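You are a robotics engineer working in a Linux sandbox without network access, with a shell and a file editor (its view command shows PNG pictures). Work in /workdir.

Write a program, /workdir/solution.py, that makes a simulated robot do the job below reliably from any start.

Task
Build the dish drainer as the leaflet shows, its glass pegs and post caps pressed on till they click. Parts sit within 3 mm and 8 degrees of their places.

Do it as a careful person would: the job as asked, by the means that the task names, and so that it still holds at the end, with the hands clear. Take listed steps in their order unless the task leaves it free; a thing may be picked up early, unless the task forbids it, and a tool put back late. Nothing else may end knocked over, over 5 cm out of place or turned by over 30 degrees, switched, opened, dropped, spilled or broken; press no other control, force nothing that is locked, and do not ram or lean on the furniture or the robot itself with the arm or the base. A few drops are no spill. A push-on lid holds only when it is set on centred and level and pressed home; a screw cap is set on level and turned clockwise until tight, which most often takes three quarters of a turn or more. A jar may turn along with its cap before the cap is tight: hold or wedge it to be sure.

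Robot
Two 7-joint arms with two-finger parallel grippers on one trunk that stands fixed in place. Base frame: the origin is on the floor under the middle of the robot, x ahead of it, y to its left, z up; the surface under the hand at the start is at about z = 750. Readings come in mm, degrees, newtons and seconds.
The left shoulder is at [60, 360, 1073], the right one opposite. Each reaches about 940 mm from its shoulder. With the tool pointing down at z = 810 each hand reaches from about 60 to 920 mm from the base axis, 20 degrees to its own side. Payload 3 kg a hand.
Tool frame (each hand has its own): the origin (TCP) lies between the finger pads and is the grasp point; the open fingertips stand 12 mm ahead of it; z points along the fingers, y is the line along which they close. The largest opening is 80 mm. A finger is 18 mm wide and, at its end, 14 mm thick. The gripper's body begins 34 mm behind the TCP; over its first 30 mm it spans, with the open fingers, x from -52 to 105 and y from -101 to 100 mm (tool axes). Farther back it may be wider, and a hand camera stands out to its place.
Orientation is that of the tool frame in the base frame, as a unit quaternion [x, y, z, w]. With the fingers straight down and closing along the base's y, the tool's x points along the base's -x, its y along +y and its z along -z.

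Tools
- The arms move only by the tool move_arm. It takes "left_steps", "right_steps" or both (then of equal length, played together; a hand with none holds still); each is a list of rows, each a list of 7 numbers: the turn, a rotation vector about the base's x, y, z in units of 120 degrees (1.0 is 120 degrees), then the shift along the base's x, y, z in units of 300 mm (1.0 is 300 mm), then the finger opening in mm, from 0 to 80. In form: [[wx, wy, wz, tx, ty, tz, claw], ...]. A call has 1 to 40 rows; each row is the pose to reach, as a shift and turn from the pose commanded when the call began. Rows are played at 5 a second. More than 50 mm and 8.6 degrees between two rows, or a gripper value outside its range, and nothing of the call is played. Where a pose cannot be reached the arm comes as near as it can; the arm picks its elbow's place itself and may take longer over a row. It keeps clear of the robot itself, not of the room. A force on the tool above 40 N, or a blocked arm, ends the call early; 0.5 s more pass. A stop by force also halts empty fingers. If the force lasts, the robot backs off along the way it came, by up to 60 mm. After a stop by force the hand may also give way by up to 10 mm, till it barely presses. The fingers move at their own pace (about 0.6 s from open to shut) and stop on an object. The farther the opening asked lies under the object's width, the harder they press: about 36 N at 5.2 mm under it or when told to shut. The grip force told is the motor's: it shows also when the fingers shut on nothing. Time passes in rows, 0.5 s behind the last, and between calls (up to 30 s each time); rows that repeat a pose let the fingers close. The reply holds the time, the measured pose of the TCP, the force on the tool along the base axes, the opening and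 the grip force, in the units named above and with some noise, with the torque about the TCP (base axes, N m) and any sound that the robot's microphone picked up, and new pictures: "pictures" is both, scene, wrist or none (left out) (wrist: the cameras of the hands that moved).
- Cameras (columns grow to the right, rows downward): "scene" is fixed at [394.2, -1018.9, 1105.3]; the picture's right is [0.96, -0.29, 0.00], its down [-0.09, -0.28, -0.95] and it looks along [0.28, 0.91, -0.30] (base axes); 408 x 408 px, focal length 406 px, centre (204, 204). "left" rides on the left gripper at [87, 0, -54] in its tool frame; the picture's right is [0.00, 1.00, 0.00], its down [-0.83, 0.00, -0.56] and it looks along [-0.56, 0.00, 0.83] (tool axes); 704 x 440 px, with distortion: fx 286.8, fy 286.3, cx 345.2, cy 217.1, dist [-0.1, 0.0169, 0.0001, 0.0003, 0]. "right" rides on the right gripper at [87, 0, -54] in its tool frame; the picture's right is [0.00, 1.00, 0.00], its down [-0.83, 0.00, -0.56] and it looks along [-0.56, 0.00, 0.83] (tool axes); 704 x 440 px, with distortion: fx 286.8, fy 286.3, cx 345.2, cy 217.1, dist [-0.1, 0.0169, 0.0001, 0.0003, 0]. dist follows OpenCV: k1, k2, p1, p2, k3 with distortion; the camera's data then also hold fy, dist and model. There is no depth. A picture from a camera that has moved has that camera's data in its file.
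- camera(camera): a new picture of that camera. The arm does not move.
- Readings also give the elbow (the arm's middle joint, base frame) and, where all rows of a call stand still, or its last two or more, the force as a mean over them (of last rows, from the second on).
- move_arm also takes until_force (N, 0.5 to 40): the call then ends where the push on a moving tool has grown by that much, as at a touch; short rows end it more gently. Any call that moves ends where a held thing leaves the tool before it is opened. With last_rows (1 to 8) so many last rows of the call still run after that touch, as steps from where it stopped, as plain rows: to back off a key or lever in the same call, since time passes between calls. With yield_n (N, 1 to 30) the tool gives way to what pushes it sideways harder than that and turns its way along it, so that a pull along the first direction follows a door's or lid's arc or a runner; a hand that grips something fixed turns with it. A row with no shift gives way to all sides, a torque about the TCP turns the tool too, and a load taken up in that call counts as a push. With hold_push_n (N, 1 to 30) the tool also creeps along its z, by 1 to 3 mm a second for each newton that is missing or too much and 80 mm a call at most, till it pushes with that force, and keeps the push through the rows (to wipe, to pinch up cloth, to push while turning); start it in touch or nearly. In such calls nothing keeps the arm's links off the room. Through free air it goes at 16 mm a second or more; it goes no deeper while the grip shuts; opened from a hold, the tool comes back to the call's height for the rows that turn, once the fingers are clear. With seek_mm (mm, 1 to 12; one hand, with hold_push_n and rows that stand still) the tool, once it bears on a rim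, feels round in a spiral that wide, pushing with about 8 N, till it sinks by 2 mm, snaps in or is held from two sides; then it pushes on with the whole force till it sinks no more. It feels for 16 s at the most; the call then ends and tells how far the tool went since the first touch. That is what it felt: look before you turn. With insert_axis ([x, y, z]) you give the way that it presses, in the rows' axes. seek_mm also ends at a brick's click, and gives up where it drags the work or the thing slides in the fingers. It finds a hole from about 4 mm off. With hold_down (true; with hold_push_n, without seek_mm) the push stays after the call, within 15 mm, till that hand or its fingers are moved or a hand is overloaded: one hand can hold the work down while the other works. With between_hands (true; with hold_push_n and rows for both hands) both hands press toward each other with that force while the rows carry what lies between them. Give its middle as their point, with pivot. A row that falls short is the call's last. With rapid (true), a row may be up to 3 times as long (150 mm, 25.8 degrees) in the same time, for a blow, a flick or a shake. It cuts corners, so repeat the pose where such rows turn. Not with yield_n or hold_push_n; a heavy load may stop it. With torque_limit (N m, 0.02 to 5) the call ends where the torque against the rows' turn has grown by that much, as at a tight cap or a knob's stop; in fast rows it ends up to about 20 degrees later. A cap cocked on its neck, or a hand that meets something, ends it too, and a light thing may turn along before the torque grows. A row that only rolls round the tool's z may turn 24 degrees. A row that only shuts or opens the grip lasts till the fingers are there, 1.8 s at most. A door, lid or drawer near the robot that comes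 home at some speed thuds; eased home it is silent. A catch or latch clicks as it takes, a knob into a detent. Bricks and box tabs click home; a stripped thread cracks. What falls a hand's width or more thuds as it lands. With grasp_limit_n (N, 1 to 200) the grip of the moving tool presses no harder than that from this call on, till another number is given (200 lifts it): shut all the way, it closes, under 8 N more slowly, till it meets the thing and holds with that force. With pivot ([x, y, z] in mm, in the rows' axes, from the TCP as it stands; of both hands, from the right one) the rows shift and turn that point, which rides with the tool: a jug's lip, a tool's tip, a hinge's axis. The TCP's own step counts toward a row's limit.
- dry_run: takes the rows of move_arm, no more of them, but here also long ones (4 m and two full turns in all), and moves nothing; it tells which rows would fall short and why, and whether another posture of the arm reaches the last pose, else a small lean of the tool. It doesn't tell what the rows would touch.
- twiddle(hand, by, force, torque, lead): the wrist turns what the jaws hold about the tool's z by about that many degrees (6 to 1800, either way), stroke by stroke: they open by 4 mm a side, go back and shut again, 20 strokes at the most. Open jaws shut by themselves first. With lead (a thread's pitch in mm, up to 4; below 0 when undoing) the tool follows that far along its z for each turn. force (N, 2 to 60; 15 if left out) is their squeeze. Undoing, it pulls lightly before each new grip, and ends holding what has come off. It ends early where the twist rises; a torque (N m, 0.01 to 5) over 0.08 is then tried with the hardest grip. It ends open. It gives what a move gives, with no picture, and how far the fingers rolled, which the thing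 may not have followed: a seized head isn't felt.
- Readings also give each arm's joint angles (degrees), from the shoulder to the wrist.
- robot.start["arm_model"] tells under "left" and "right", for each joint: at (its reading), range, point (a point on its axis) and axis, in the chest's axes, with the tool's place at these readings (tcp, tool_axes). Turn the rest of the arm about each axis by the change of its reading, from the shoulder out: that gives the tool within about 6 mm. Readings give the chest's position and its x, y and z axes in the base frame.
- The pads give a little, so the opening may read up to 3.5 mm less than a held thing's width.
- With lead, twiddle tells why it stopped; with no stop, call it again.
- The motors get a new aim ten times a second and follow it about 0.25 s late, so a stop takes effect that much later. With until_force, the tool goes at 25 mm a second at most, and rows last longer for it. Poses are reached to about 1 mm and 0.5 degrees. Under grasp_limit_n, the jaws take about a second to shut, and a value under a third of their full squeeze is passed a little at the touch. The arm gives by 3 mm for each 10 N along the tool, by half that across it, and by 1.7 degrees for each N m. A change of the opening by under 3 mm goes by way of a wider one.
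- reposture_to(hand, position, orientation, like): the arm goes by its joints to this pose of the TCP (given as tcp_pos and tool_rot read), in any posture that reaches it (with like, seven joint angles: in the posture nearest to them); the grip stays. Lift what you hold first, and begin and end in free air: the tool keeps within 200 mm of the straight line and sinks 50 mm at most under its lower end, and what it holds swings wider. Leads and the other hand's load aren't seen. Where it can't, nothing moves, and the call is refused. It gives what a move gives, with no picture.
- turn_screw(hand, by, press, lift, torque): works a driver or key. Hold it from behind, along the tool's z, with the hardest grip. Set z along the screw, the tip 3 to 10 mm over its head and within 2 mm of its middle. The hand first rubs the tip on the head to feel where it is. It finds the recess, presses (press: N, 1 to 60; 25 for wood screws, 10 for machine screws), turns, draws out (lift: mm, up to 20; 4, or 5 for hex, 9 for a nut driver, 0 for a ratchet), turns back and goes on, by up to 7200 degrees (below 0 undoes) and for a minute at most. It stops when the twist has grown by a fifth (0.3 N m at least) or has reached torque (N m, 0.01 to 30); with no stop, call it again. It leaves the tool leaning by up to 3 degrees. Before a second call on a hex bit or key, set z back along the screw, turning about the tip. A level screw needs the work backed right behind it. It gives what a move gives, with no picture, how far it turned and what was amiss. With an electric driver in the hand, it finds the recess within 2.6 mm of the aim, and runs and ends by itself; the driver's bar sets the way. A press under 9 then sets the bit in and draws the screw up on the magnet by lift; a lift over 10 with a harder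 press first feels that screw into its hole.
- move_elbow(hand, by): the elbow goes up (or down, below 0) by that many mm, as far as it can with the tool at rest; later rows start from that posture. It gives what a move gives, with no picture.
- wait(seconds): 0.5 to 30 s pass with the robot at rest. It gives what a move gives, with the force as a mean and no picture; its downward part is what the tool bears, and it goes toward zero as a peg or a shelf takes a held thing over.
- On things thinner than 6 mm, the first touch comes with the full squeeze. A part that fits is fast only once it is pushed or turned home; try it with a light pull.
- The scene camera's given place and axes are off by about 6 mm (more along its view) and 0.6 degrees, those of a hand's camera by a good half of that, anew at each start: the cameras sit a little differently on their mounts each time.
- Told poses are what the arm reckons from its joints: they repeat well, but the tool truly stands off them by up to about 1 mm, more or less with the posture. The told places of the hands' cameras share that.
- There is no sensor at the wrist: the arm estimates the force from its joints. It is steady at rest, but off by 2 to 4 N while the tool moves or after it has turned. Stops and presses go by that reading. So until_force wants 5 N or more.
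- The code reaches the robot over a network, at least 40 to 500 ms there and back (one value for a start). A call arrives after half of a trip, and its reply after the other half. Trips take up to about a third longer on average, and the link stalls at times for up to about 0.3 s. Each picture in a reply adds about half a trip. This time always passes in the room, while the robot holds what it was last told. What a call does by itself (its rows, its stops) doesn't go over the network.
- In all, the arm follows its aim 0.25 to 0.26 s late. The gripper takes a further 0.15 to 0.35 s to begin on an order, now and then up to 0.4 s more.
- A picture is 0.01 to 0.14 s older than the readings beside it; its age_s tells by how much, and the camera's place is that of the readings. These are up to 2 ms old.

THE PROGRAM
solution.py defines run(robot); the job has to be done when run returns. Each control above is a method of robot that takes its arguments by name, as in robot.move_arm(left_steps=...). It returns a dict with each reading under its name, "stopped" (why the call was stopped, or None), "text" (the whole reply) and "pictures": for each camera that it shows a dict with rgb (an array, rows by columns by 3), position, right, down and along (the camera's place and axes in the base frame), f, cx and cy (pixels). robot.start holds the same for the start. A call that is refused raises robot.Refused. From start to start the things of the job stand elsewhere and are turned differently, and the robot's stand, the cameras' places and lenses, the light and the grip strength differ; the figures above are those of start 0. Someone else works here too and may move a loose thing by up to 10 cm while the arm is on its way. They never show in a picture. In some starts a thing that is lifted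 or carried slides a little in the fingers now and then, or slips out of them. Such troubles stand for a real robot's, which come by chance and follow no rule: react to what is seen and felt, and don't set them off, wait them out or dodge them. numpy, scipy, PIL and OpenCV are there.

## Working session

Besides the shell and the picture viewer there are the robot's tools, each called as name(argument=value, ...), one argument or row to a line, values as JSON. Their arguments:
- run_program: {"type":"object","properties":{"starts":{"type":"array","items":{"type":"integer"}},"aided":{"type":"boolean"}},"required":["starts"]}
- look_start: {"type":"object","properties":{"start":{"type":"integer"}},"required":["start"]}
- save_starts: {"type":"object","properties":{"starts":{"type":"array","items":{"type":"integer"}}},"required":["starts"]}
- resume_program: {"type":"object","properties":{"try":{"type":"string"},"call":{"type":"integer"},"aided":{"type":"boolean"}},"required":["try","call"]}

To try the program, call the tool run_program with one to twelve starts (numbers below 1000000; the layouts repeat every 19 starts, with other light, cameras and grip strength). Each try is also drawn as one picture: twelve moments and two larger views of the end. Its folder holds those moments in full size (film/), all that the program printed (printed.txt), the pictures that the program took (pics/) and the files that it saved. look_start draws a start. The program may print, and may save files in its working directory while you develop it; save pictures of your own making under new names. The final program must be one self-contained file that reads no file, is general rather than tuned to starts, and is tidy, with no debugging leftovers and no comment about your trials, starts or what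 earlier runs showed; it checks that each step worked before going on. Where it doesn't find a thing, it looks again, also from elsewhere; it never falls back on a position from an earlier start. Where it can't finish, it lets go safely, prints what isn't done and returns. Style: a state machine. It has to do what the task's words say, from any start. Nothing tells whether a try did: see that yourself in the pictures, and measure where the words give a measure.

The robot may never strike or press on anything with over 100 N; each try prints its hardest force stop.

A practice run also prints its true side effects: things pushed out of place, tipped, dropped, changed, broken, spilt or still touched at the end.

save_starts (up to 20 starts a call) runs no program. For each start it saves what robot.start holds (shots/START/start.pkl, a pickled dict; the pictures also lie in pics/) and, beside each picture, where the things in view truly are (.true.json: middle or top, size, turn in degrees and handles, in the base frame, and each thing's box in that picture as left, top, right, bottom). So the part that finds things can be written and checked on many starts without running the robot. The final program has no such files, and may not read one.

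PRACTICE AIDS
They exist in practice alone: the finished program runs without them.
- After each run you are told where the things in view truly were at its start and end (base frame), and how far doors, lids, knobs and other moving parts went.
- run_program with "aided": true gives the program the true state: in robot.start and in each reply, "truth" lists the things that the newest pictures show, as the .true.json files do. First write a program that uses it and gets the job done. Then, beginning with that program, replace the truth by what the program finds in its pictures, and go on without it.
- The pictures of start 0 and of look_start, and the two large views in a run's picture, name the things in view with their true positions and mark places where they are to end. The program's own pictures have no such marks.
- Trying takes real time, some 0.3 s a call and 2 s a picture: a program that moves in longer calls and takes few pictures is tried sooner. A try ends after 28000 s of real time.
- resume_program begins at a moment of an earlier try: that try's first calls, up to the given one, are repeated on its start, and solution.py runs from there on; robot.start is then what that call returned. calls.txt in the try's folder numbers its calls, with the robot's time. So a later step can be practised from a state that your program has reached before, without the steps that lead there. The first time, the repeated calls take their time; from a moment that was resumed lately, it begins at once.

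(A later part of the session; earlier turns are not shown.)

```bash
cd /workdir && cat src/e_scene.py
```

```text
class Relief:
    """The height of whatever stands on each spot, on a grid twice as fine as the maps."""
    STEP = CELL / 2
    ORIGIN = np.array([MAP_X[0, 0], MAP_Y[0, 0]])

    def __init__(self, ground, bodies):
        self.layers = [np.kron(ground, np.ones((2, 2))).astype(np.float32)]
        for shape, at in bodies:
            for solid in shape.solids:
                self._raise(solid, at)

    def _cells(self, points):
        cells = np.round((points[..., :2] - self.ORIGIN) / self.STEP).astype(int)
        return np.clip(cells, 0, np.array(self.layers[0].shape) - 1)

    def _raise(self, solid, at):
        low, high = self._cells(apply(at, solid.centre) + np.outer((-1, 1), np.abs(at[:3, :3]) @ solid.half))
        window = np.s_[low[0]:high[0] + 1, low[1]:high[1] + 1]
        spots = np.dstack([*(np.mgrid[window] * self.STEP + self.ORIGIN[:, None, None]), 0 * self.layers[0][window]])
        enter, leave = solid.crossing(apply(inverse(at), spots), at[2, :3], 0)
        self.layers[0][window] = np.maximum(self.layers[0][window], leave * (leave > enter))

    def height(self, points, margins):
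        """For each margin, the greatest height within about so many mm of each point."""
        while len(self.layers) <= round(max(margins) / self.STEP):
            form = cv2.MORPH_RECT if len(self.layers) % 2 == 0 else cv2.MORPH_CROSS
            self.layers.append(cv2.dilate(self.layers[-1], cv2.getStructuringElement(form, (3, 3))))
        cells = self._cells(np.asarray(points)) @ [self.layers[0].shape[1], 1]
        return np.array([self.layers[round(margin / self.STEP)].take(cells) for margin in margins])

    def depth(self, points, margins):
        """For each margin, how far each set of points has to rise to be clear."""
        return (self.height(points, margins) - points[..., 2]).max(-1)


# ---------------------------------------------------------------- what stands where

# The merits from which a part is worth a closer look, is taken to be there, and leaves no doubt about its pose.
LIKELY, SURE, CLEAR = 0.42, 0.52, 0.65


@dataclass(eq=False)
class Part:
    kind: Kind
    at: np.ndarray
    merit: float = 0.0
    moves: int = 0              # how often it has been set down elsewhere
    failed: tuple = ()          # poses of the tool that did not get it

    @property
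    def centre(self):
        return (self.at @ self.kind.middle)[:3, 3]

    @property
    def tilt(self):
        return angle(self.at[:3, 2], UP)

    @property
    def pivot(self):
        """The frame at its middle that is level, with x along its length."""
        length = self.at[:3, 2] if self.kind.is_round else self.at[:3, 0]
        return inverse(self.at) @ flat(*self.centre, np.degrees(np.arctan2(length[1], length[0])))

    def overlaps(self, other):
        points = apply(inverse(other.at) @ self.at, self.kind.hull.skin(6))
        return other.kind.hull.holds(points, 2).mean() > 0.2

    def searched(self, views, spread, screens):
        """The part at the best rated pose round about."""
        shape, colour, views = self.kind.shape, self.kind.colour, best_views(views, self.centre)
        at = search(shape, colour, self.at, spread, views, screens, self.pivot)
        return Part(self.kind, at, rate(shape, colour, [at], views, 2, screens)[0])

    def fitted(self, views, spread, screens):
        """The part with its edges drawn onto those of the pictures."""
        shape, colour, views = self.kind.shape, self.kind.colour, best_views(views, self.centre)
        at, quality = fit_closely(shape, self.at, spread, views, screens, self.pivot)
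        return Part(self.kind, at, (quality + rate(shape, colour, [at], views, 2, screens)[0]) / 2)

    def settled(self, views, screens):
        """The part resting squarely, unless the pictures clearly show it propped on something."""
        square = self.fitted(views, self.kind.slack(False), screens)
        if square.merit > 0.9:
            return square
        spread = self.kind.slack(True)
        propped = square.searched(views, spread, screens).fitted(views, spread, screens)
        propped.merit -= 0.04
        return max(square, propped, key=lambda part: part.merit)


def reviewed(part, views, screens):
    """A known part as close pictures show it, whichever way up it turns out to be."""
    kind = part.kind
    spread = kind.slack(part.tilt % 90 > 1)
    best = max(part.fitted(views, spread, screens), part.searched(views, spread, screens).settled(views, screens),
               key=lambda rival: rival.merit)
    if kind in (CAP, CUP) and best.merit < 0.85:
        level = part.centre[2] - kind.extent(part.at)[2] / 2
        poses = [kind.resting(posture, *part.centre[:2], level, yaw) for posture in kind.postures
                 for yaw in (range(0, 360, 45) if posture is LYING else [0])]
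        other = best_of([Part(kind, at).searched(views, kind.slack(False), screens) for at in poses], views, screens)
        best = max(best, other, key=lambda rival: rival.merit)
    return best


def best_of(rivals, views, screens):
    """The best settled one of several rough poses of a part."""
    rivals = sorted(rivals, key=lambda part: -part.merit)[:3]
    return max((part.settled(views, screens) for part in rivals), key=lambda part: part.merit)


class Scene:
    """The table, the things that stay where they are, the drainer so far, and the loose parts."""

    def __init__(self):
        self.base = None
        self.ground = self.table = None
        self.trays, self.leaflet = [], []
        self.loose = []
        self.ruled_out = []         # what looked like a part from afar, and is none
        self.fitted = []            # (kind, seat)

    def parts(self, without=None):
        """The loose and the fitted parts, as (kind, pose)."""
        return ([(part.kind, part.at) for part in self.loose if part is not without]
                + [(kind, self.base @ seat) for kind, seat in self.fitted])

    def bodies(self, without=None, hulls=False):
        """All that stands on the table, as (shape, pose)."""
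        parts = [(kind.hull if hulls else kind.shape, at) for kind, at in self.parts(without)]
        return [(BASE, self.base), *self.trays, *self.leaflet, *parts]

    def relief(self, without=None, more=()):
        return Relief(self.ground, [*self.bodies(without, hulls=True), *more])

    def when_due(self, kind):
        """The scene as it will be once the steps before this kind's are done."""
        later, earlier = copy.copy(self), KINDS[:KINDS.index(kind)]
        later.loose = [part for part in self.loose if part.kind not in earlier]
        later.fitted = self.fitted + [(other, seat) for other in earlier for seat in self.open_seats(other)]
        return later

    def open_seats(self, kind):
        return [seat for seat in dict(STEPS)[kind] if not any(seat is taken for _, taken in self.fitted)]

    def stock(self, kind):
        return [part for part in self.loose if part.kind is kind]

    def missing(self, kind):
        return len(self.open_seats(kind)) - len(self.stock(kind))

    def find_base(self, views):
        """Look for the base all over the table."""
        tries = []
        for x, y, yaw in patches(colour_map(views, "green", TABLE + FLOOR), 300, 190, 1, range(0, 180, 3)):
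            tries += [search(BASE, None, flat(x, y, TABLE, yaw + k), (4, 4, 0, 0, 0, 1.5), views) for k in (0, 180)]
        if not tries:
            return False
        best = tries[rate(BASE, None, tries, views, 2).argmax()]
        at, quality = fit(BASE, best, (5, 5, 0, 0, 0, 2), views)
        if quality > 0.35:
            self.base = at
        return quality > 0.35

    def track_base(self, views, more=()):
        """Follow the drainer, which slides easily, and tie the other hand's views to the first one by it."""
        if not views:
            return False
        frame = Shape()
        frame.join(BASE, np.eye(4))
        for kind, seat in self.fitted:
            if kind in FRAME:
                frame.join(kind.shape, seat)
        screens = [body for body in self.bodies()[1:] if body[0] not in [kind.shape for kind in FRAME]] + list(more)
        for reach in (0, 5, 12):
            at = search(frame, None, self.base, (reach, reach, 0, 0, 0, reach / 3), views, screens) if reach else self.base
            body = Estimate(flat(*at[:2, 3], TABLE, heading(at)), (3, 3, 0.7, 0.1, 0.1, 1))
            errors = [FIXED] + [VIEW_ERROR if view.camera is views[0].camera else ARM_ERROR for view in views[1:]]
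            sightings = [Sighting(view, frame, body, screens, Estimate(view.tool, error))
                         for view, error in zip(views, errors)]
            adjust(sightings)
            self.quality = [agreement([s]) for s in sightings]
            if agreement(sightings) > 0.5:
                self.base = body.at
                for sighting in sightings:
                    sighting.view.tool = sighting.tool.at
                return True
        return False

    def seat_pose(self, kind, seat, views, more=()):
        """Where a part belongs now; the tips of the posts that it goes on are looked up, as posts have some play."""
        at = self.base @ seat
        posts = [self.base @ place for other, place in self.fitted if other is POST
                 and kind.hull.holds(apply(inverse(seat), [[*place[:2, 3], seat[2, 3] + 1]]), 0)[0]]
        if not posts:
            return at
        screens = [body for body in self.bodies() if body[0] is not POST.shape] + list(more)
        seen = [fit(POST.shape, post, (0.3, 0.3, 0.3, 0.6, 0.6, 0), views, screens)[0] for post in posts]
        due, found = (apply_each(inverse(at) @ np.array(poses), POST.size[2] * UP[None])[:, 0] for poses in (posts, seen))
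        yaw = np.degrees(np.cross(due, found)[:, 2].sum() / (np.sum(due[:, :2] ** 2) + 1))
        return at @ flat(*(found - due).mean(0)[:2], 0, yaw)

    def chart_room(self, views):
        """Find the table's edges, the wall with its window sill, the trays, the leaflet and the cloths."""
        wood = colour_map(views, "wood", TABLE)
        bare = ndimage.binary_opening(wood > 0.6, iterations=3)
        rows, columns = MAP_X[bare.sum(1) > 40, 0], MAP_Y[0, bare.sum(0) > 40]
        front, right, wall = rows.min(), columns.min(), columns.max()
        self.table = (MAP_X > front) & (MAP_Y > right) & (MAP_Y < wall)
        self.ground = np.full(MAP_X.shape, TABLE)
        self.ground[(MAP_Y > wall - 55) & (MAP_X < front + 130)] = TABLE + 250
        self.ground[MAP_Y > wall] = TABLE + 2000

        self.trays = []
        spots = patches(colour_map(views, "grey", TABLE + PLATE) * self.table, 312, 208, 2, range(-30, 31, 3))
        for shape, (x, y, yaw) in zip((TRAY, RAIL_TRAY), sorted(spots, key=lambda spot: -spot[1])):
            self.trays.append((shape, search(shape, "grey", flat(x, y, TABLE, yaw), (8, 8, 0, 0, 0, 2), views)))
        self.refit_trays(views)

        covered = np.nan_to_num(1 - wood, nan=1) * (MAP_X > front + 380)
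        tries = [flat(x, y, TABLE, yaw) for x in np.arange(380, 560, 5) + front
                 for y in np.arange(right + 210, wall - 210, 10) for yaw in range(-20, 21, 2)]
        sheet, around = np.mgrid[4:40:8, -200:201:20, :1], np.mgrid[-36:0:8, -200:201:20, :1]
        beside = np.mgrid[-10:30:2, -222:223:444, :1]
        merit = 0
        for points, weight in ((sheet, 2), (around, -1), (beside, -0.5)):
            cells = (apply_each(np.array(tries), points.reshape(3, -1).T)[..., :2] - Relief.ORIGIN) / CELL
            merit = merit + weight * sample(covered, cells[..., ::-1]).mean(1)
        at = search(LEAFLET, None, tries[merit.argmax()] @ LEAFLET_LEAN, (3, 8, 0, 0, 0, 1), views,
                    pivot=inverse(LEAFLET_LEAN))
        self.leaflet = [(LEAFLET, at)]

        for colour in ("blue", "yellow"):
            cloth = ndimage.binary_closing(colour_map(views, colour, TABLE + 12) * self.table > 0.5, iterations=4)
            inside = ndimage.distance_transform_edt(ndimage.binary_opening(cloth, iterations=3)) * CELL
            self.ground = np.maximum(self.ground, TABLE + np.minimum(4 * inside, 25))

    def refit_trays(self, views):
        screens = [(part.kind.hull, part.at) for part in self.loose]
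        self.trays = [(shape, fit(shape, at, (5, 5, 0, 0, 0, 2), views, screens)[0]) for shape, at in self.trays]

    def guesses(self, kind, views, count):
        """Rough poses of a kind of part, from where its colour shows."""
        relief = Relief(self.ground, [(BASE, self.base), *self.trays])
        open_ground = ndimage.binary_dilation(self.table, iterations=1 if kind.is_round else 30)
        open_ground &= (self.ground < TABLE + 500) & ~footprint(*self.leaflet[0], 0)
        screens = self.leaflet + [(other.shape if other is HOOP else other.hull, at) for other, at in self.parts()
                                  if other.colour == kind.colour]
        if kind.colour == "green":
            open_ground &= ~footprint(BASE, self.base, 3)
        for posture in kind.postures:
            length, width, height = kind.extent(posture)
            chart = open_ground * np.minimum(*(colour_map(views, kind.colour, TABLE + 5 + share * height, screens)
                                               for share in (0.25, 0.8)))
            yaws = [0] if abs(length - width) < 1 else range(0, 180, 45 if length < 30 > width else 3)
            for x, y, yaw in patches(chart, length, width, count, yaws):
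                level = min(relief.height((x, y), [0])[0], TABLE + 25)
                ends_differ = posture is LYING and length < 150
                for more in range(0, 360, 90 if kind in (CAP, HOOP) else 180) if ends_differ else [0]:
                    yield kind.resting(posture, x, y, level, yaw + more)

    def find(self, kind, views, spot=None, least=LIKELY):
        """Add the parts of a kind that the pictures show and that are not known yet; near a spot, in any pose."""
        screens, found = self.bodies(), []
        packed = [Part(kind, at @ place) for shape, at in self.trays if shape is TRAY for place in PACKED.get(kind, ())]
        self._adopt([part.fitted(views, (2, 2, 0.3, 0, 0, 1), screens) for part in packed], SURE)
        if not self.missing(kind):
            return
        rough = [Part(kind, at).searched(views, kind.slack(False), screens)
                 for at in self.guesses(kind, views, self.missing(kind) + 2)]
        rough.sort(key=lambda part: -part.merit)
        while rough and len(found) < self.missing(kind) + 2:
            rivals = [part for part in rough if norm(part.centre - rough[0].centre) < 15]
            found.append(best_of(rivals, views, screens))
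            rough = [part for part in rough if part not in rivals]
        found.sort(key=lambda part: -part.merit)
        doubtful = [part.centre for part in found[:self.missing(kind)] if part.merit < CLEAR]
        for centre in doubtful if spot is None else [spot]:
            found += self.tumbled(kind, best_views(views, centre, 6), centre)
        self._adopt(found, least)

    def tumbled(self, kind, views, spot):
        """Parts that may have come to lie near a spot."""
        known = self.leaflet + [(other.shape, at) for other, at in self.parts() if other.colour == kind.colour]
        known += {"green": [(BASE, self.base)], "steel": self.trays}.get(kind.colour, [])
        cloud = Cloud(views, kind.colour, spot, known, Relief(self.ground, [(BASE, self.base), *self.leaflet]))
        screens, spread = self.bodies(), kind.slack(True)
        poses = cloud.poses(kind.shape, 10) + [self.base @ seat for seat in self.open_seats(kind)]
        return [Part(kind, at).searched(views, spread, screens).fitted(views, spread, screens) for at in poses]

    def _adopt(self, parts, least):
        self.tried = parts
        for part in sorted(parts, key=lambda part: -part.merit):
            known = [Part(*entry) for entry in self.parts()] + self.ruled_out * bool(part.merit < CLEAR)
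            if part.merit > least and self.missing(part.kind) and not any(part.overlaps(other) for other in known):
                self.loose.append(part)

    def off_base(self, part):
        """How far a part's middle lies outside the base."""
        return max(np.abs(apply(inverse(self.base), part.centre)[:2]) - (150, 95))

    def seat_of(self, part):
        """The open seat that a part sits in, if any."""
        for seat in self.open_seats(part.kind):
            due = nearest_alike(part.kind, self.base @ seat, part.at)
            miss = offset(due @ part.kind.middle, part.at @ part.kind.middle)
            if norm(miss[:3]) < 2.5 and norm(miss[3:]) < 4:
                return seat
        return None

    def mark_fitted(self, part, seat):
        self.loose.remove(part)
        self.fitted.append((part.kind, seat))
```

```bash
cd /workdir && cat src/f_arm.py
```

```text
# ---------------------------------------------------------------- the arms

DOWN = np.diag([-1.0, 1.0, -1.0])


class Blocked(Exception):
    """A move ended short of its goal."""


class Dropped(Exception):
    """The fingers have lost what they held."""


def tool_pose(position, yaw=0.0, pitch=0.0):
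    """At yaw 0 the camera looks ahead; pitch turns it further down."""
    return pose(position, turn((0, 0, yaw)) @ turn((0, pitch, 0)) @ DOWN)


def camera_pose(position, yaw, pitch):
    """The tool's pose that puts its camera at a position."""
    return tool_pose(position, yaw, pitch) @ pose(-Camera.NOMINAL[:3, 3])


def excess(value, easy, limit):
    """A cost that grows from nothing at easy, and is endless beyond the limit."""
    share = np.maximum((value - easy) / (limit - easy), 0)
    return np.where(share > 1, np.inf, 2 * share ** 2)


class Arm:
    """One arm with its gripper and camera."""

    def __init__(self, robot, side):
        self.robot, self.side, self.sign = robot, side, 1 if side == "left" else -1
        self.shoulder = np.add(robot.start["chest position"], robot.start["arm_model"][side]["point"][0])
        self.rest = tool_pose((300, self.sign * 380, 1050))
        self.ready = tool_pose((510, self.sign * 360, 1010))    # unfolded far enough to turn the tool
        self.camera = Camera()
        self.reply = robot.start
        self.bias = np.eye(4)
        self.opening = 80.0
        self.held_width = 0.0
        self.heard = ""

    def read(self, name):
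        return self.reply[f"{self.side}_{name}"]

    @property
    def reading(self):
        return pose(self.read("tcp_pos"), Rotation.from_quat(self.read("tool_rot")).as_matrix())

    @property
    def at(self):
        return self.reading @ self.bias

    @property
    def width(self):
        return self.read("gripper_width")

    @property
    def clicked(self):
        """Whether a catch was heard to take, and not to come undone since."""
        return max(self.heard.rfind("snap"), self.heard.rfind("click")) > self.heard.rfind("pop")

    @property
    def resting(self):
        return bool(distance(self.at, self.rest) < 20)

    @property
    def bodies(self):
        """The hand and the wrist as (shape, pose)."""
        wrist = Shape()
        for x, y, z in self.posture(self.at[None])[1][0]:
            wrist.cylinder(x, y, z, z + 40, 40)
        return [(HAND, self.at), (finger_shape(self.width), self.at), (wrist, np.eye(4))]

    def span(self, x, y):
        return np.hypot(x - self.shoulder[0], y - self.shoulder[1])

    def posture(self, poses):
        """For each pose of the tool, how awkward it is with the elbow up, and points round the wrist and elbow."""
        z = poses[:, :3, 2]
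        head = poses[:, :3, 3] - 207 * z - self.shoulder
        outward = unit(head * [1, 1, 0])
        link = radial = unit(outward - z * dot(outward, z)[:, None])
        for _ in range(8):
            wrist = head - 88 * link
            span, outward = norm(wrist), unit(wrist * [1, 1, 0])
            slope = np.arccos(np.clip((span ** 2 + 392.8 ** 2 - 326.6 ** 2) / (785.6 * span), -1, 1))
            slope = (slope - np.arcsin(wrist[:, 2] / span))[:, None]
            forearm = np.cos(slope + 0.21) * outward - np.sin(slope + 0.21) * UP
            across = forearm - z * dot(forearm, z)[:, None]
            link = unit(link + unit(across) * np.sign(dot(across, radial))[:, None])
        side, hinge = np.cross(UP, outward), np.cross(link, z)
        bend = np.degrees(np.arctan2(dot(forearm, link), dot(forearm, z)))
        roll = np.degrees(np.arccos(np.clip(dot(side, hinge), -1, 1)))
        twist = -self.sign * np.degrees(np.arctan2(dot(poses[:, :3, 0], hinge), -dot(poses[:, :3, 0], link)))
        cost = (excess(span, 620, 708) + excess(span, 340, 225) + excess(bend, 25, 5) + excess(roll, 20, 85)
                + excess(np.abs((twist + 225) % 360 - 180), 100, 146)
                + excess(norm((head + self.shoulder)[:, :2] - self.rest[:2, 3] * (1, -1)), 340, 250))
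        elbow = wrist - 392.8 * (np.cos(slope) * outward - np.sin(slope) * UP) - 170 * side * dot(z, side)[:, None]
        points = [wrist + self.sign * out * hinge - drop * UP for out in (-135, -60, 0, 65) for drop in (0, 58)]
        points += [head, elbow + 115 * side, (elbow + wrist) / 2 + 75 * side]
        return cost, np.stack(points, 1) + self.shoulder

    def path(self, poses, step=45.0):
        """Poses no more than a row apart that lead through the given ones, round the way that the wrist allows."""
        keys = []
        for at in poses:
            lean = swing(-UP, at[:3, 2])
            bearing = np.degrees(np.arctan2(*(at[:3, 3] - self.shoulder)[1::-1])) - 45 * self.sign
            yaw = bearing + (heading(lean.T @ at[:3, :3] @ DOWN) - bearing + 180) % 360 - 180
            keys.append(np.r_[at[:3, 3], turn_of(lean), yaw])
        between = []
        for a, b in zip(keys, keys[1:]):
            count = max(norm((b - a)[:3]) / step, (norm((b - a)[3:6]) + abs(b[6] - a[6])) / 8)
            between.extend(np.linspace(a, b, int(count) + 2)[1:])
        return [pose(key[:3], turn(key[3:6]) @ turn((0, 0, key[6])) @ DOWN) for key in between]

    def _steps(self, path):
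        start = self.at
        rows = [[*turn_of(at[:3, :3] @ start[:3, :3].T) / 120, *(at - start)[:3, 3] / 300, self.opening] for at in path]
        return {f"{self.side}_steps": np.array(rows).tolist()}

    def _take(self, reply):
        self.reply = reply
        self.heard += str(reply.get("heard", ""))
        if self.held_width and self.width < 2:
            self.held_width = 0.0
            raise Dropped

    def play(self, path, **options):
        """Send a path; false if it was stopped."""
        for first in range(0, len(path), 22):
            self._take(self.robot.move_arm(**self._steps(path[first:first + 22]), **options))
            if self.reply["stopped"]:
                return False
        return True

    def reaches(self, poses):
        return "fall short" not in self.robot.dry_run(**self._steps(self.path([self.at, *poses])[::-3][::-1]))["text"]

    def move(self, *poses, step=45.0):
        for way in (poses, poses[-1:]):
            if not self.play(self.path([self.at, *way], step)):
                raise Blocked(self.reply["stopped"])
            miss = offset(self.at, poses[-1])
            if norm(miss[:3]) < 6 and norm(miss[3:]) < 3:
                return
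            if norm(miss[:3]) > 20 or norm(self.read("force")) > 12:
                break
        raise Blocked(f"the {self.side} arm fell short")

    def touch(self, goal, force, step=4.0):
        """Move slowly until the goal or a touch; true at a touch."""
        return not self.play(self.path([self.at, goal], step), until_force=force)

    def wiggle(self, twist):
        """Bear down lightly and circle, so that a part that stands on a chamfer slides in."""
        low = shifted(self.at, -2.5 * UP)
        phases = np.linspace(0, 4 * np.pi, 19)
        radii = 2.2 * np.sqrt(np.abs(np.sin(phases / 4)))
        self.play([low] + [flat(*low[:3, 3] + radius * np.array([np.cos(phase), np.sin(phase), 0]),
                                twist * np.sin(1.5 * phase)) @ pose(rotation=low[:3, :3])
                           for radius, phase in zip(radii, phases)])

    def settle(self, goal, points=((0, 0, 0),), within=0.5):
        """Correct the pose until points that ride with the tool stand over their places."""
        for _ in range(5):
            if norm((apply(self.at, points) - apply(goal, points)) * [1, 1, 0.5]).max() < within:
                return
            self.play([nudged(self.at, 0.65 * offset(self.at, goal))] * 2)

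    def raise_elbow(self):
        """The elbow stays where earlier moves left it; put it back on top."""
        side = unit(np.cross(UP, apply(self.at, (0, 0, -207)) - self.shoulder))
        if abs(dot(side, self.read("elbow") - self.shoulder)) > 35 and abs(dot(side, self.at[:3, 2])) < 0.2:
            self._take(self.robot.move_elbow(hand=self.side, by=200))

    def open(self, opening):
        self.opening, self.held_width = float(min(opening, 80)), 0.0
        for _ in range(3):
            self.play([self.at] * 2)
            if abs(self.width - self.opening) < 1.5:
                return

    def shut(self):
        self.opening = 0.0
        self.play([self.at] * 3)

    def look(self, screens=()):
        self.play([self.at] * 2, pictures="wrist")
        picture = self.reply["pictures"][self.side]
        axes = Rotation.from_matrix(np.transpose([picture[name] for name in ("right", "down", "along")])).as_matrix()
        told = pose(picture["position"], axes) @ inverse(Camera.NOMINAL)
        self.bias = inverse(self.reading) @ pose((told + self.reading)[:3, 3] / 2, told[:3, :3])
        return View(self.camera, picture, self.at, self.width, screens)
```

```bash
cd /workdir && cat src/g_plan.py
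```

```text
# ---------------------------------------------------------------- planning

HAND_POINTS = HAND.skin(13)
FINGER_MARGINS, FINGER_COSTS = (1.25, 2.5, 5, 9), np.array([3.0, 1.5, 0.4, 0.0])
TIP_CLEARANCE = 1.3


@dataclass(eq=False)
class Grip:
    """A way to hold a part: the tool in the part's frame, the width there, and how much higher it would still hold."""
    at: np.ndarray
    width: float
    slack: float
    cost: float


def grips(kind, spots, width, slack, spin=0, cost=0.0):
    """The grips at spots (x, z, cost), at every tilt that keeps the hand off the part."""
    found, points = [], kind.shape.skin(4)
    for (x, z, more), tilt in itertools.product(spots, range(-165, 181, 15)):
        at = flat(0, 0, 0, spin) @ tool_pose((x, 0, z), 0, tilt)
        if not HAND.holds(apply(inverse(at), points), 2).any():
            found.append(Grip(at, width, slack, cost + more))
    return found


GRIPS = {
    HOOP: grips(HOOP, [(0, 58, 0)], 6, 8) + grips(HOOP, [(0, 52, 0)], 19, 12.5, spin=90, cost=2),
    PEG: grips(PEG, [(0, 64, 0), (0, 70, 0.4), (0, 40, 0.6)], 13, 8),
    CUP: (grips(CUP, [(0, 74, 0), (0, 81, 0.4), (0, 67, 0.3)], 54, 8) + grips(CUP, [(0, 44, 0.6)], 52, 8)
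          + grips(CUP, [(0, 16, 1)], 49, 8)),
    POST: grips(POST, [(0, 101, 0)], 9, 8) + grips(POST, [(0, 73, 0.5), (0, 50, 0.8)], 16, 9),
    LONG_RAIL: grips(LONG_RAIL, [(x, 6, abs(x) / 30) for x in range(-105, 106, 15)], 22, 15),
    SHORT_RAIL: grips(SHORT_RAIL, [(x, 6, abs(x) / 30) for x in range(-45, 46, 15)], 22, 15),
    CAP: grips(CAP, [(0, 14, 0), (0, 16, 0.3), (0, 8, 0.5), (0, 1, 1)], 21, 8),
}


def alike(kind, at):
    """The poses that a part cannot be told apart in."""
    return np.array([at @ flat(0, 0, 0, spin) for spin in range(0, 360, 15 if kind.is_round else 180)])


def nearest_alike(kind, at, present):
    """Of those poses, the one that takes the least turn from the present one."""
    if kind.is_round:
        return pose(at[:3, 3], swing(present[:3, 2], at[:3, 2]) @ present[:3, :3])
    return max(alike(kind, at), key=lambda other: other[:3, 0] @ present[:3, 0])


def lean(poses):
    """How far the tool is from pointing straight down."""
    return np.degrees(np.arccos(np.clip(-poses[..., 2, 2], -1, 1)))


def hand_cost(arm, relief, poses):
    """How awkward and how cramped each pose is for the arm and the hand; endless where it cannot be had."""
    cost, joints = arm.posture(poses)
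    cost[relief.depth(joints, [12])[0] > 0] = np.inf
    possible = np.isfinite(cost)
    clear = relief.depth(apply_each(poses[possible], HAND_POINTS), (6, 12, 22)) < [[-3], [-6], [-12]]
    cost[possible] += np.array([np.inf, 2.0, 0.6, 0.0])[clear.sum(0)]
    return cost


def release_cost(arm, relief, poses, width):
    cost = hand_cost(arm, relief, poses) + excess(lean(poses), 0, 62) + lean(poses) / 20
    clear = relief.depth(apply_each(poses, finger_shape(width + 8).skin(5)), FINGER_MARGINS) < -0.5
    return cost + np.r_[np.inf, FINGER_COSTS][clear.sum(0)]


@dataclass
class Transfer:
    """One pick and place: the tool's pose at the pick, and the pose that the part is to get."""
    cost: float
    arm: Arm
    part: Part
    grasp: np.ndarray
    grip: np.ndarray        # the tool in the part's frame once the fingers have squared it
    width: float
    opening: float
    goal: np.ndarray = None
    seat: np.ndarray = None     # its place in the drainer; none if it is only set down elsewhere


def grasps(arm, relief, part):
    """For each grip, the best way in which an arm can take up a part with it."""
    at, tries = part.at, []
    if part.kind.is_round and part.tilt > 1:
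        at = at @ flat(0, 0, 0, np.degrees(np.arctan2(at[2, 1], at[2, 0])))
    for frame, grip in itertools.product(alike(part.kind, at), GRIPS[part.kind]):
        tool = frame @ grip.at
        if lean(tool) < 62 and abs(tool[2, 1]) < (0.25 if part.kind.is_round else 0.72):
            level = pose(tool[:3, 3], swing(tool[:3, 1], tool[:3, 1] * [1, 1, 0]) @ tool[:3, :3])
            tries.append((grip, tool, level))
    found, best = [], {}
    for width, gap in itertools.product({grip.width for grip, _, _ in tries}, (8, 4.5)):
        group = [entry for entry in tries if entry[0].width == width]
        points = apply_each(np.array([level for _, _, level in group]), finger_shape(width + 2 * gap).skin(5))
        squeezed = apply_each(np.array([level for _, _, level in group]), finger_shape(width).skin(5))
        rises = np.maximum(relief.depth(points, FINGER_MARGINS), relief.depth(squeezed, [0])) + TIP_CLEARANCE
        for (grip, tool, level), rise in zip(group, np.maximum(rises.T, 0)):
            costs = FINGER_COSTS + 1.5 * excess(rise, 0.4 * grip.slack, grip.slack)
            cost = costs.min() + grip.cost + 3 * abs(tool[2, 1]) + (8 - gap) / 5 + lean(level) / 30
            if np.isfinite(cost):
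                grasp = shifted(level, rise[costs.argmin()] * UP)
                held = inverse(part.at) @ tool @ inverse(level) @ grasp
                found.append((grip, Transfer(cost, arm, part, grasp, held, width, width + 2 * gap)))
    if found:
        for (grip, transfer), cost in zip(found, hand_cost(arm, relief, np.array([t.grasp for _, t in found]))):
            transfer.cost += cost + sum(3 for tool in part.failed if norm(offset(tool, transfer.grasp)) < 12)
            if transfer.cost < (best[grip].cost if grip in best else np.inf):
                best[grip] = transfer
    return list(best.values())


def cost_of(transfer):
    return transfer.cost if transfer else np.inf


def best_transfer(choices, relief, goals):
    """Of several grasps, the one that best brings the part to one of the goals."""
    best = None
    for choice in sorted(choices, key=cost_of):
        if choice.cost >= cost_of(best) - 0.3:
            break
        near = goals[lean(goals @ choice.grip) < 62]
        if len(near):
            costs = choice.cost + release_cost(choice.arm, relief, near @ choice.grip, choice.width)
            if costs.min() < cost_of(best):
                best = replace(choice, cost=costs.min(), goal=near[costs.argmin()])
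    return best


def route(arm, relief, goal, load):
    """Poses that lead up, across and down to a goal, no higher than the things on the way call for."""
    start, best = arm.ready if arm.resting else arm.at, None
    tips = np.vstack([finger_shape(arm.width).skin(9), finger_shape(arm.opening).skin(9), load])
    aside = (520, arm.sign * 200, (start[2, 3] + goal[2, 3]) / 2)
    for toll, via in ((0, []), (60, [pose(aside, start[:3, :3]), pose(aside, goal[:3, :3])])):
        path = np.array([start, *arm.path([start, *via, goal], 12)])
        rise = np.max([relief.depth(apply_each(path, tips), [15])[0],
                       relief.depth(apply_each(path, HAND_POINTS), [4])[0],
                       relief.depth(arm.posture(path)[1], [0])[0]], 0)
        rise[np.cumprod(rise > 500) > 0] = 0
        height = np.max(path[:, 2, 3] + rise) + 22
        if best is None or height + toll < best[0]:
            best = height + toll, height, via
    _, height, via = best
    if height > 1180:
        raise Blocked("no clear way")
    up, *across = (shifted(at, max(height - at[2, 3], 0) * UP) for at in (start, *via, goal))
    ascent, descent = [up, up] * bool(height > start[2, 3]), [across[-1], goal] * bool(height > goal[2, 3])
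    return [start] * arm.resting + ascent + across + descent


def close_poses(arm, relief, tool):
    """Two poses, side by side behind one of the tool's, that look at what lies between its fingers there."""
    found = []
    for side in (-1, 1):
        tries = np.array([shifted(nudged(tool, (0, side * aside, -80, 0, 0, 0)), rise * UP)
                          for rise in range(0, 151, 25) for aside in (55, 20, -10)])
        clear = relief.depth(apply_each(tries, finger_shape(80).skin(9)), [10])[0] < -10
        found += list(tries[clear & np.isfinite(hand_cost(arm, relief, tries))][:1])
    return found or [shifted(tool, 80 * UP)]


def round_poses(arm, relief, spot):
    """Poses from which an arm's camera looks down on a spot from several sides."""
    found, fingers = [], finger_shape(80).skin(9)
    for way in ((-120, -110), (-120, 110), (30, 110), (30, -110)):
        place = np.add(spot[:2], way)
        tries = np.array([camera_pose((*(place + back * unit((560, arm.sign * 200) - place)), TABLE + height), 0, pitch)
                          for back in (0, 50, 100, 150) for height, pitch in ((240, 22), (300, 22), (300, 0), (380, 22))])
        clear = relief.depth(apply_each(tries, fingers), [15])[0] < (-130 if arm.held_width else -50)
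        found += list(tries[clear & np.isfinite(hand_cost(arm, relief, tries))][:1])
    return found


def side_poses(arm, holder, relief, points, screens):
    """Poses from which an arm's camera sees points of what the other arm holds from the side; the best first."""
    poses, costs, fingers, across = [], [], finger_shape(80), holder.at[:3, 1]
    for span, elevation, yaw, pitch in itertools.product((240, 320, 400), (25, 35, 50), range(0, 360, 15), (0, -20)):
        way = turn((0, 0, yaw)) @ turn((0, elevation, 0)) @ [1, 0, 0]
        poses.append(camera_pose(points.mean(0) - span * way, yaw, pitch))
        costs.append(span / 100 - pitch / 50 - 5 * abs(way @ across))
    poses = np.array(poses)
    apart = norm(arm.posture(poses)[1][:, :, None] - holder.posture(holder.at[None])[1]).min((1, 2))
    costs = costs + hand_cost(arm, relief, poses) + excess(apart, 220, 110)
    costs[relief.depth(apply_each(poses, fingers.skin(9)), [15])[0] > -15] = np.inf
    for k in np.flatnonzero(np.isfinite(costs)):
        eye = poses[k] @ Camera.NOMINAL
        local = apply(inverse(eye), points)
        seen = (np.abs(local[:, :2]) < local[:, 2:] * (1.1, 0.7)).all(1)
        costs[k] -= 10 * np.mean(seen & unscreened(eye[:3, 3], points, [(fingers, poses[k]), *screens]))
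    return poses[np.argsort(costs)[:np.isfinite(costs).sum()]]


def resting_places(kind, table, reliefs, crews):
    """Poses at which a part can be set down, the roomiest first that an arm of each crew reaches well."""
    height = np.max([relief.layers[0][::2, ::2] for relief in reliefs], 0)
    bare = sum(ndimage.distance_transform_edt((np.abs(height - level) < 0.5) & table) * CELL
               for level in (TABLE, TABLE + PLATE))
    bare = np.minimum(bare, ndimage.distance_transform_edt(table) * CELL - 12).astype(np.float32)
    room = ndimage.distance_transform_edt(height < TABLE + 35) * CELL
    merit = np.minimum(room, 130) / 25 + np.minimum(bare, 45) / 15
    for arms in crews:
        merit -= np.maximum(np.min([arm.span(MAP_X, MAP_Y) for arm in arms], 0) - 660, 0) / 25
    cells, places = np.argwhere(bare[::3, ::3] > 12) * 3, []
    for posture in (LYING,) if kind is HOOP else (UPRIGHT, LYING) if kind.is_round else (UPRIGHT,):
        extent = kind.extent(posture)[:2]
        for yaw in [0] if kind.is_round and posture is UPRIGHT else np.arange(12) * (30 if posture is LYING else 15):
            spine = np.linspace(-0.5, 0.5, 15)[:, None] * (turn((0, 0, yaw))[:2, :2] @ (extent - extent.min())) / CELL
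            fitting = cells[sample(bare, (cells[:, None] + spine)[..., ::-1]).min(1) > extent.min() / 2 + 8]
            if kind.is_round and posture is LYING:
                track = np.outer((-80, 80), turn((0, 0, yaw))[:2, 1]) / CELL
                fitting = fitting[sample(table.astype(np.float32), (fitting[:, None] + track)[..., ::-1]).min(1) > 0.5]
            for _ in range(8 if np.ptp(extent) < 1 else 3):
                if len(fitting):
                    cell = tuple(fitting[merit[tuple(fitting.T)].argmax()])
                    at = kind.resting(posture, MAP_X[cell], MAP_Y[cell], height[cell], yaw)
                    places.append((merit[cell] - 4 * (posture is LYING), at))
                    fitting = fitting[norm(fitting - cell) * CELL > 50]
    return [at for _, at in sorted(places, key=lambda place: -place[0])]


class Planner:
    """Chooses which part goes where next, with which arm and grip."""
    DETOUR = 4.0                # what setting a part down on the way is reckoned to cost

    def __init__(self, scene, arms):
        self.scene, self.arms = scene, arms

    def choices(self, relief, part):
        return [choice for arm in self.arms for choice in grasps(arm, relief, part)]

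    def direct(self, relief, part, seats):
        """For each seat the best transfer straight to it, if there is one."""
        choices = self.choices(relief, part)
        found = [best_transfer(choices, relief, alike(part.kind, self.scene.base @ seat)) for seat in seats]
        return [transfer and replace(transfer, seat=seat) for transfer, seat in zip(found, seats)]

    def detour(self, part, seats, limit):
        """A transfer to a place from which the part, once it is due, reaches one of the seats within a cost."""
        now, later = self.scene.relief(part), self.scene.when_due(part.kind).relief(part)
        choices, best, weighed = self.choices(now, part), None, 0
        if not choices:
            return None
        givers = {choice.arm for choice in choices if choice.cost < min(map(cost_of, choices)) + 1.5}
        spans = {arm: min(arm.span(*(self.scene.base @ seat)[:2, 3]) for seat in seats) for arm in self.arms}
        takers = [arm for arm in self.arms if spans[arm] <= max(min(spans.values()), 720)]
        for place in resting_places(part.kind, self.scene.table, (now, later), (givers, takers)):
            first = best_transfer(choices, now, alike(part.kind, place))
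            if first:
                onward = min(map(cost_of, self.direct(later, Part(part.kind, place), seats)))
                first.cost, weighed = first.cost / 3 + onward, weighed + 1
                if onward < limit and first.cost < cost_of(best):
                    best = first
            if cost_of(best) < 1 + weighed / 4:
                break
        return best

    def crowding(self, part):
        """How far a hand over the part may reach over the base."""
        return max(125 - self.scene.off_base(part), 0)

    def clearing(self, due):
        """A transfer that brings a later part to a better place while there is still room to get at it."""
        for kind, seats in STEPS[KINDS.index(due) + 1:]:
            for part in self.scene.stock(kind):
                if not part.moves and (part.tilt > 20 or self.crowding(part)):
                    now = min(map(cost_of, self.choices(self.scene.relief(part), part)), default=np.inf)
                    later = min(map(cost_of, self.direct(self.scene.when_due(kind).relief(part), part, seats)))
                    if later > now + 3 and (transfer := self.detour(part, seats, later - 2)):
                        return transfer
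        return None

    def next_transfer(self, kind, seats):
        """Share out the parts among the open seats, and begin with the hardest pair."""
        parts = self.scene.stock(kind)
        table = [self.direct(self.scene.relief(part), part, seats) for part in parts]
        costs = np.array([[min(cost_of(transfer), 12) for transfer in row] for row in table])
        urgency = costs + [[self.crowding(part) / 10] for part in parts]
        for row, column in sorted(zip(*linear_sum_assignment(costs)), key=lambda pair: -urgency[pair]):
            transfer = table[row][column]
            if cost_of(transfer) > 7 + 3 * parts[row].moves:
                transfer = self.detour(parts[row], [seats[column]], cost_of(transfer) - self.DETOUR) or transfer
            if transfer:
                return transfer
        return None
```

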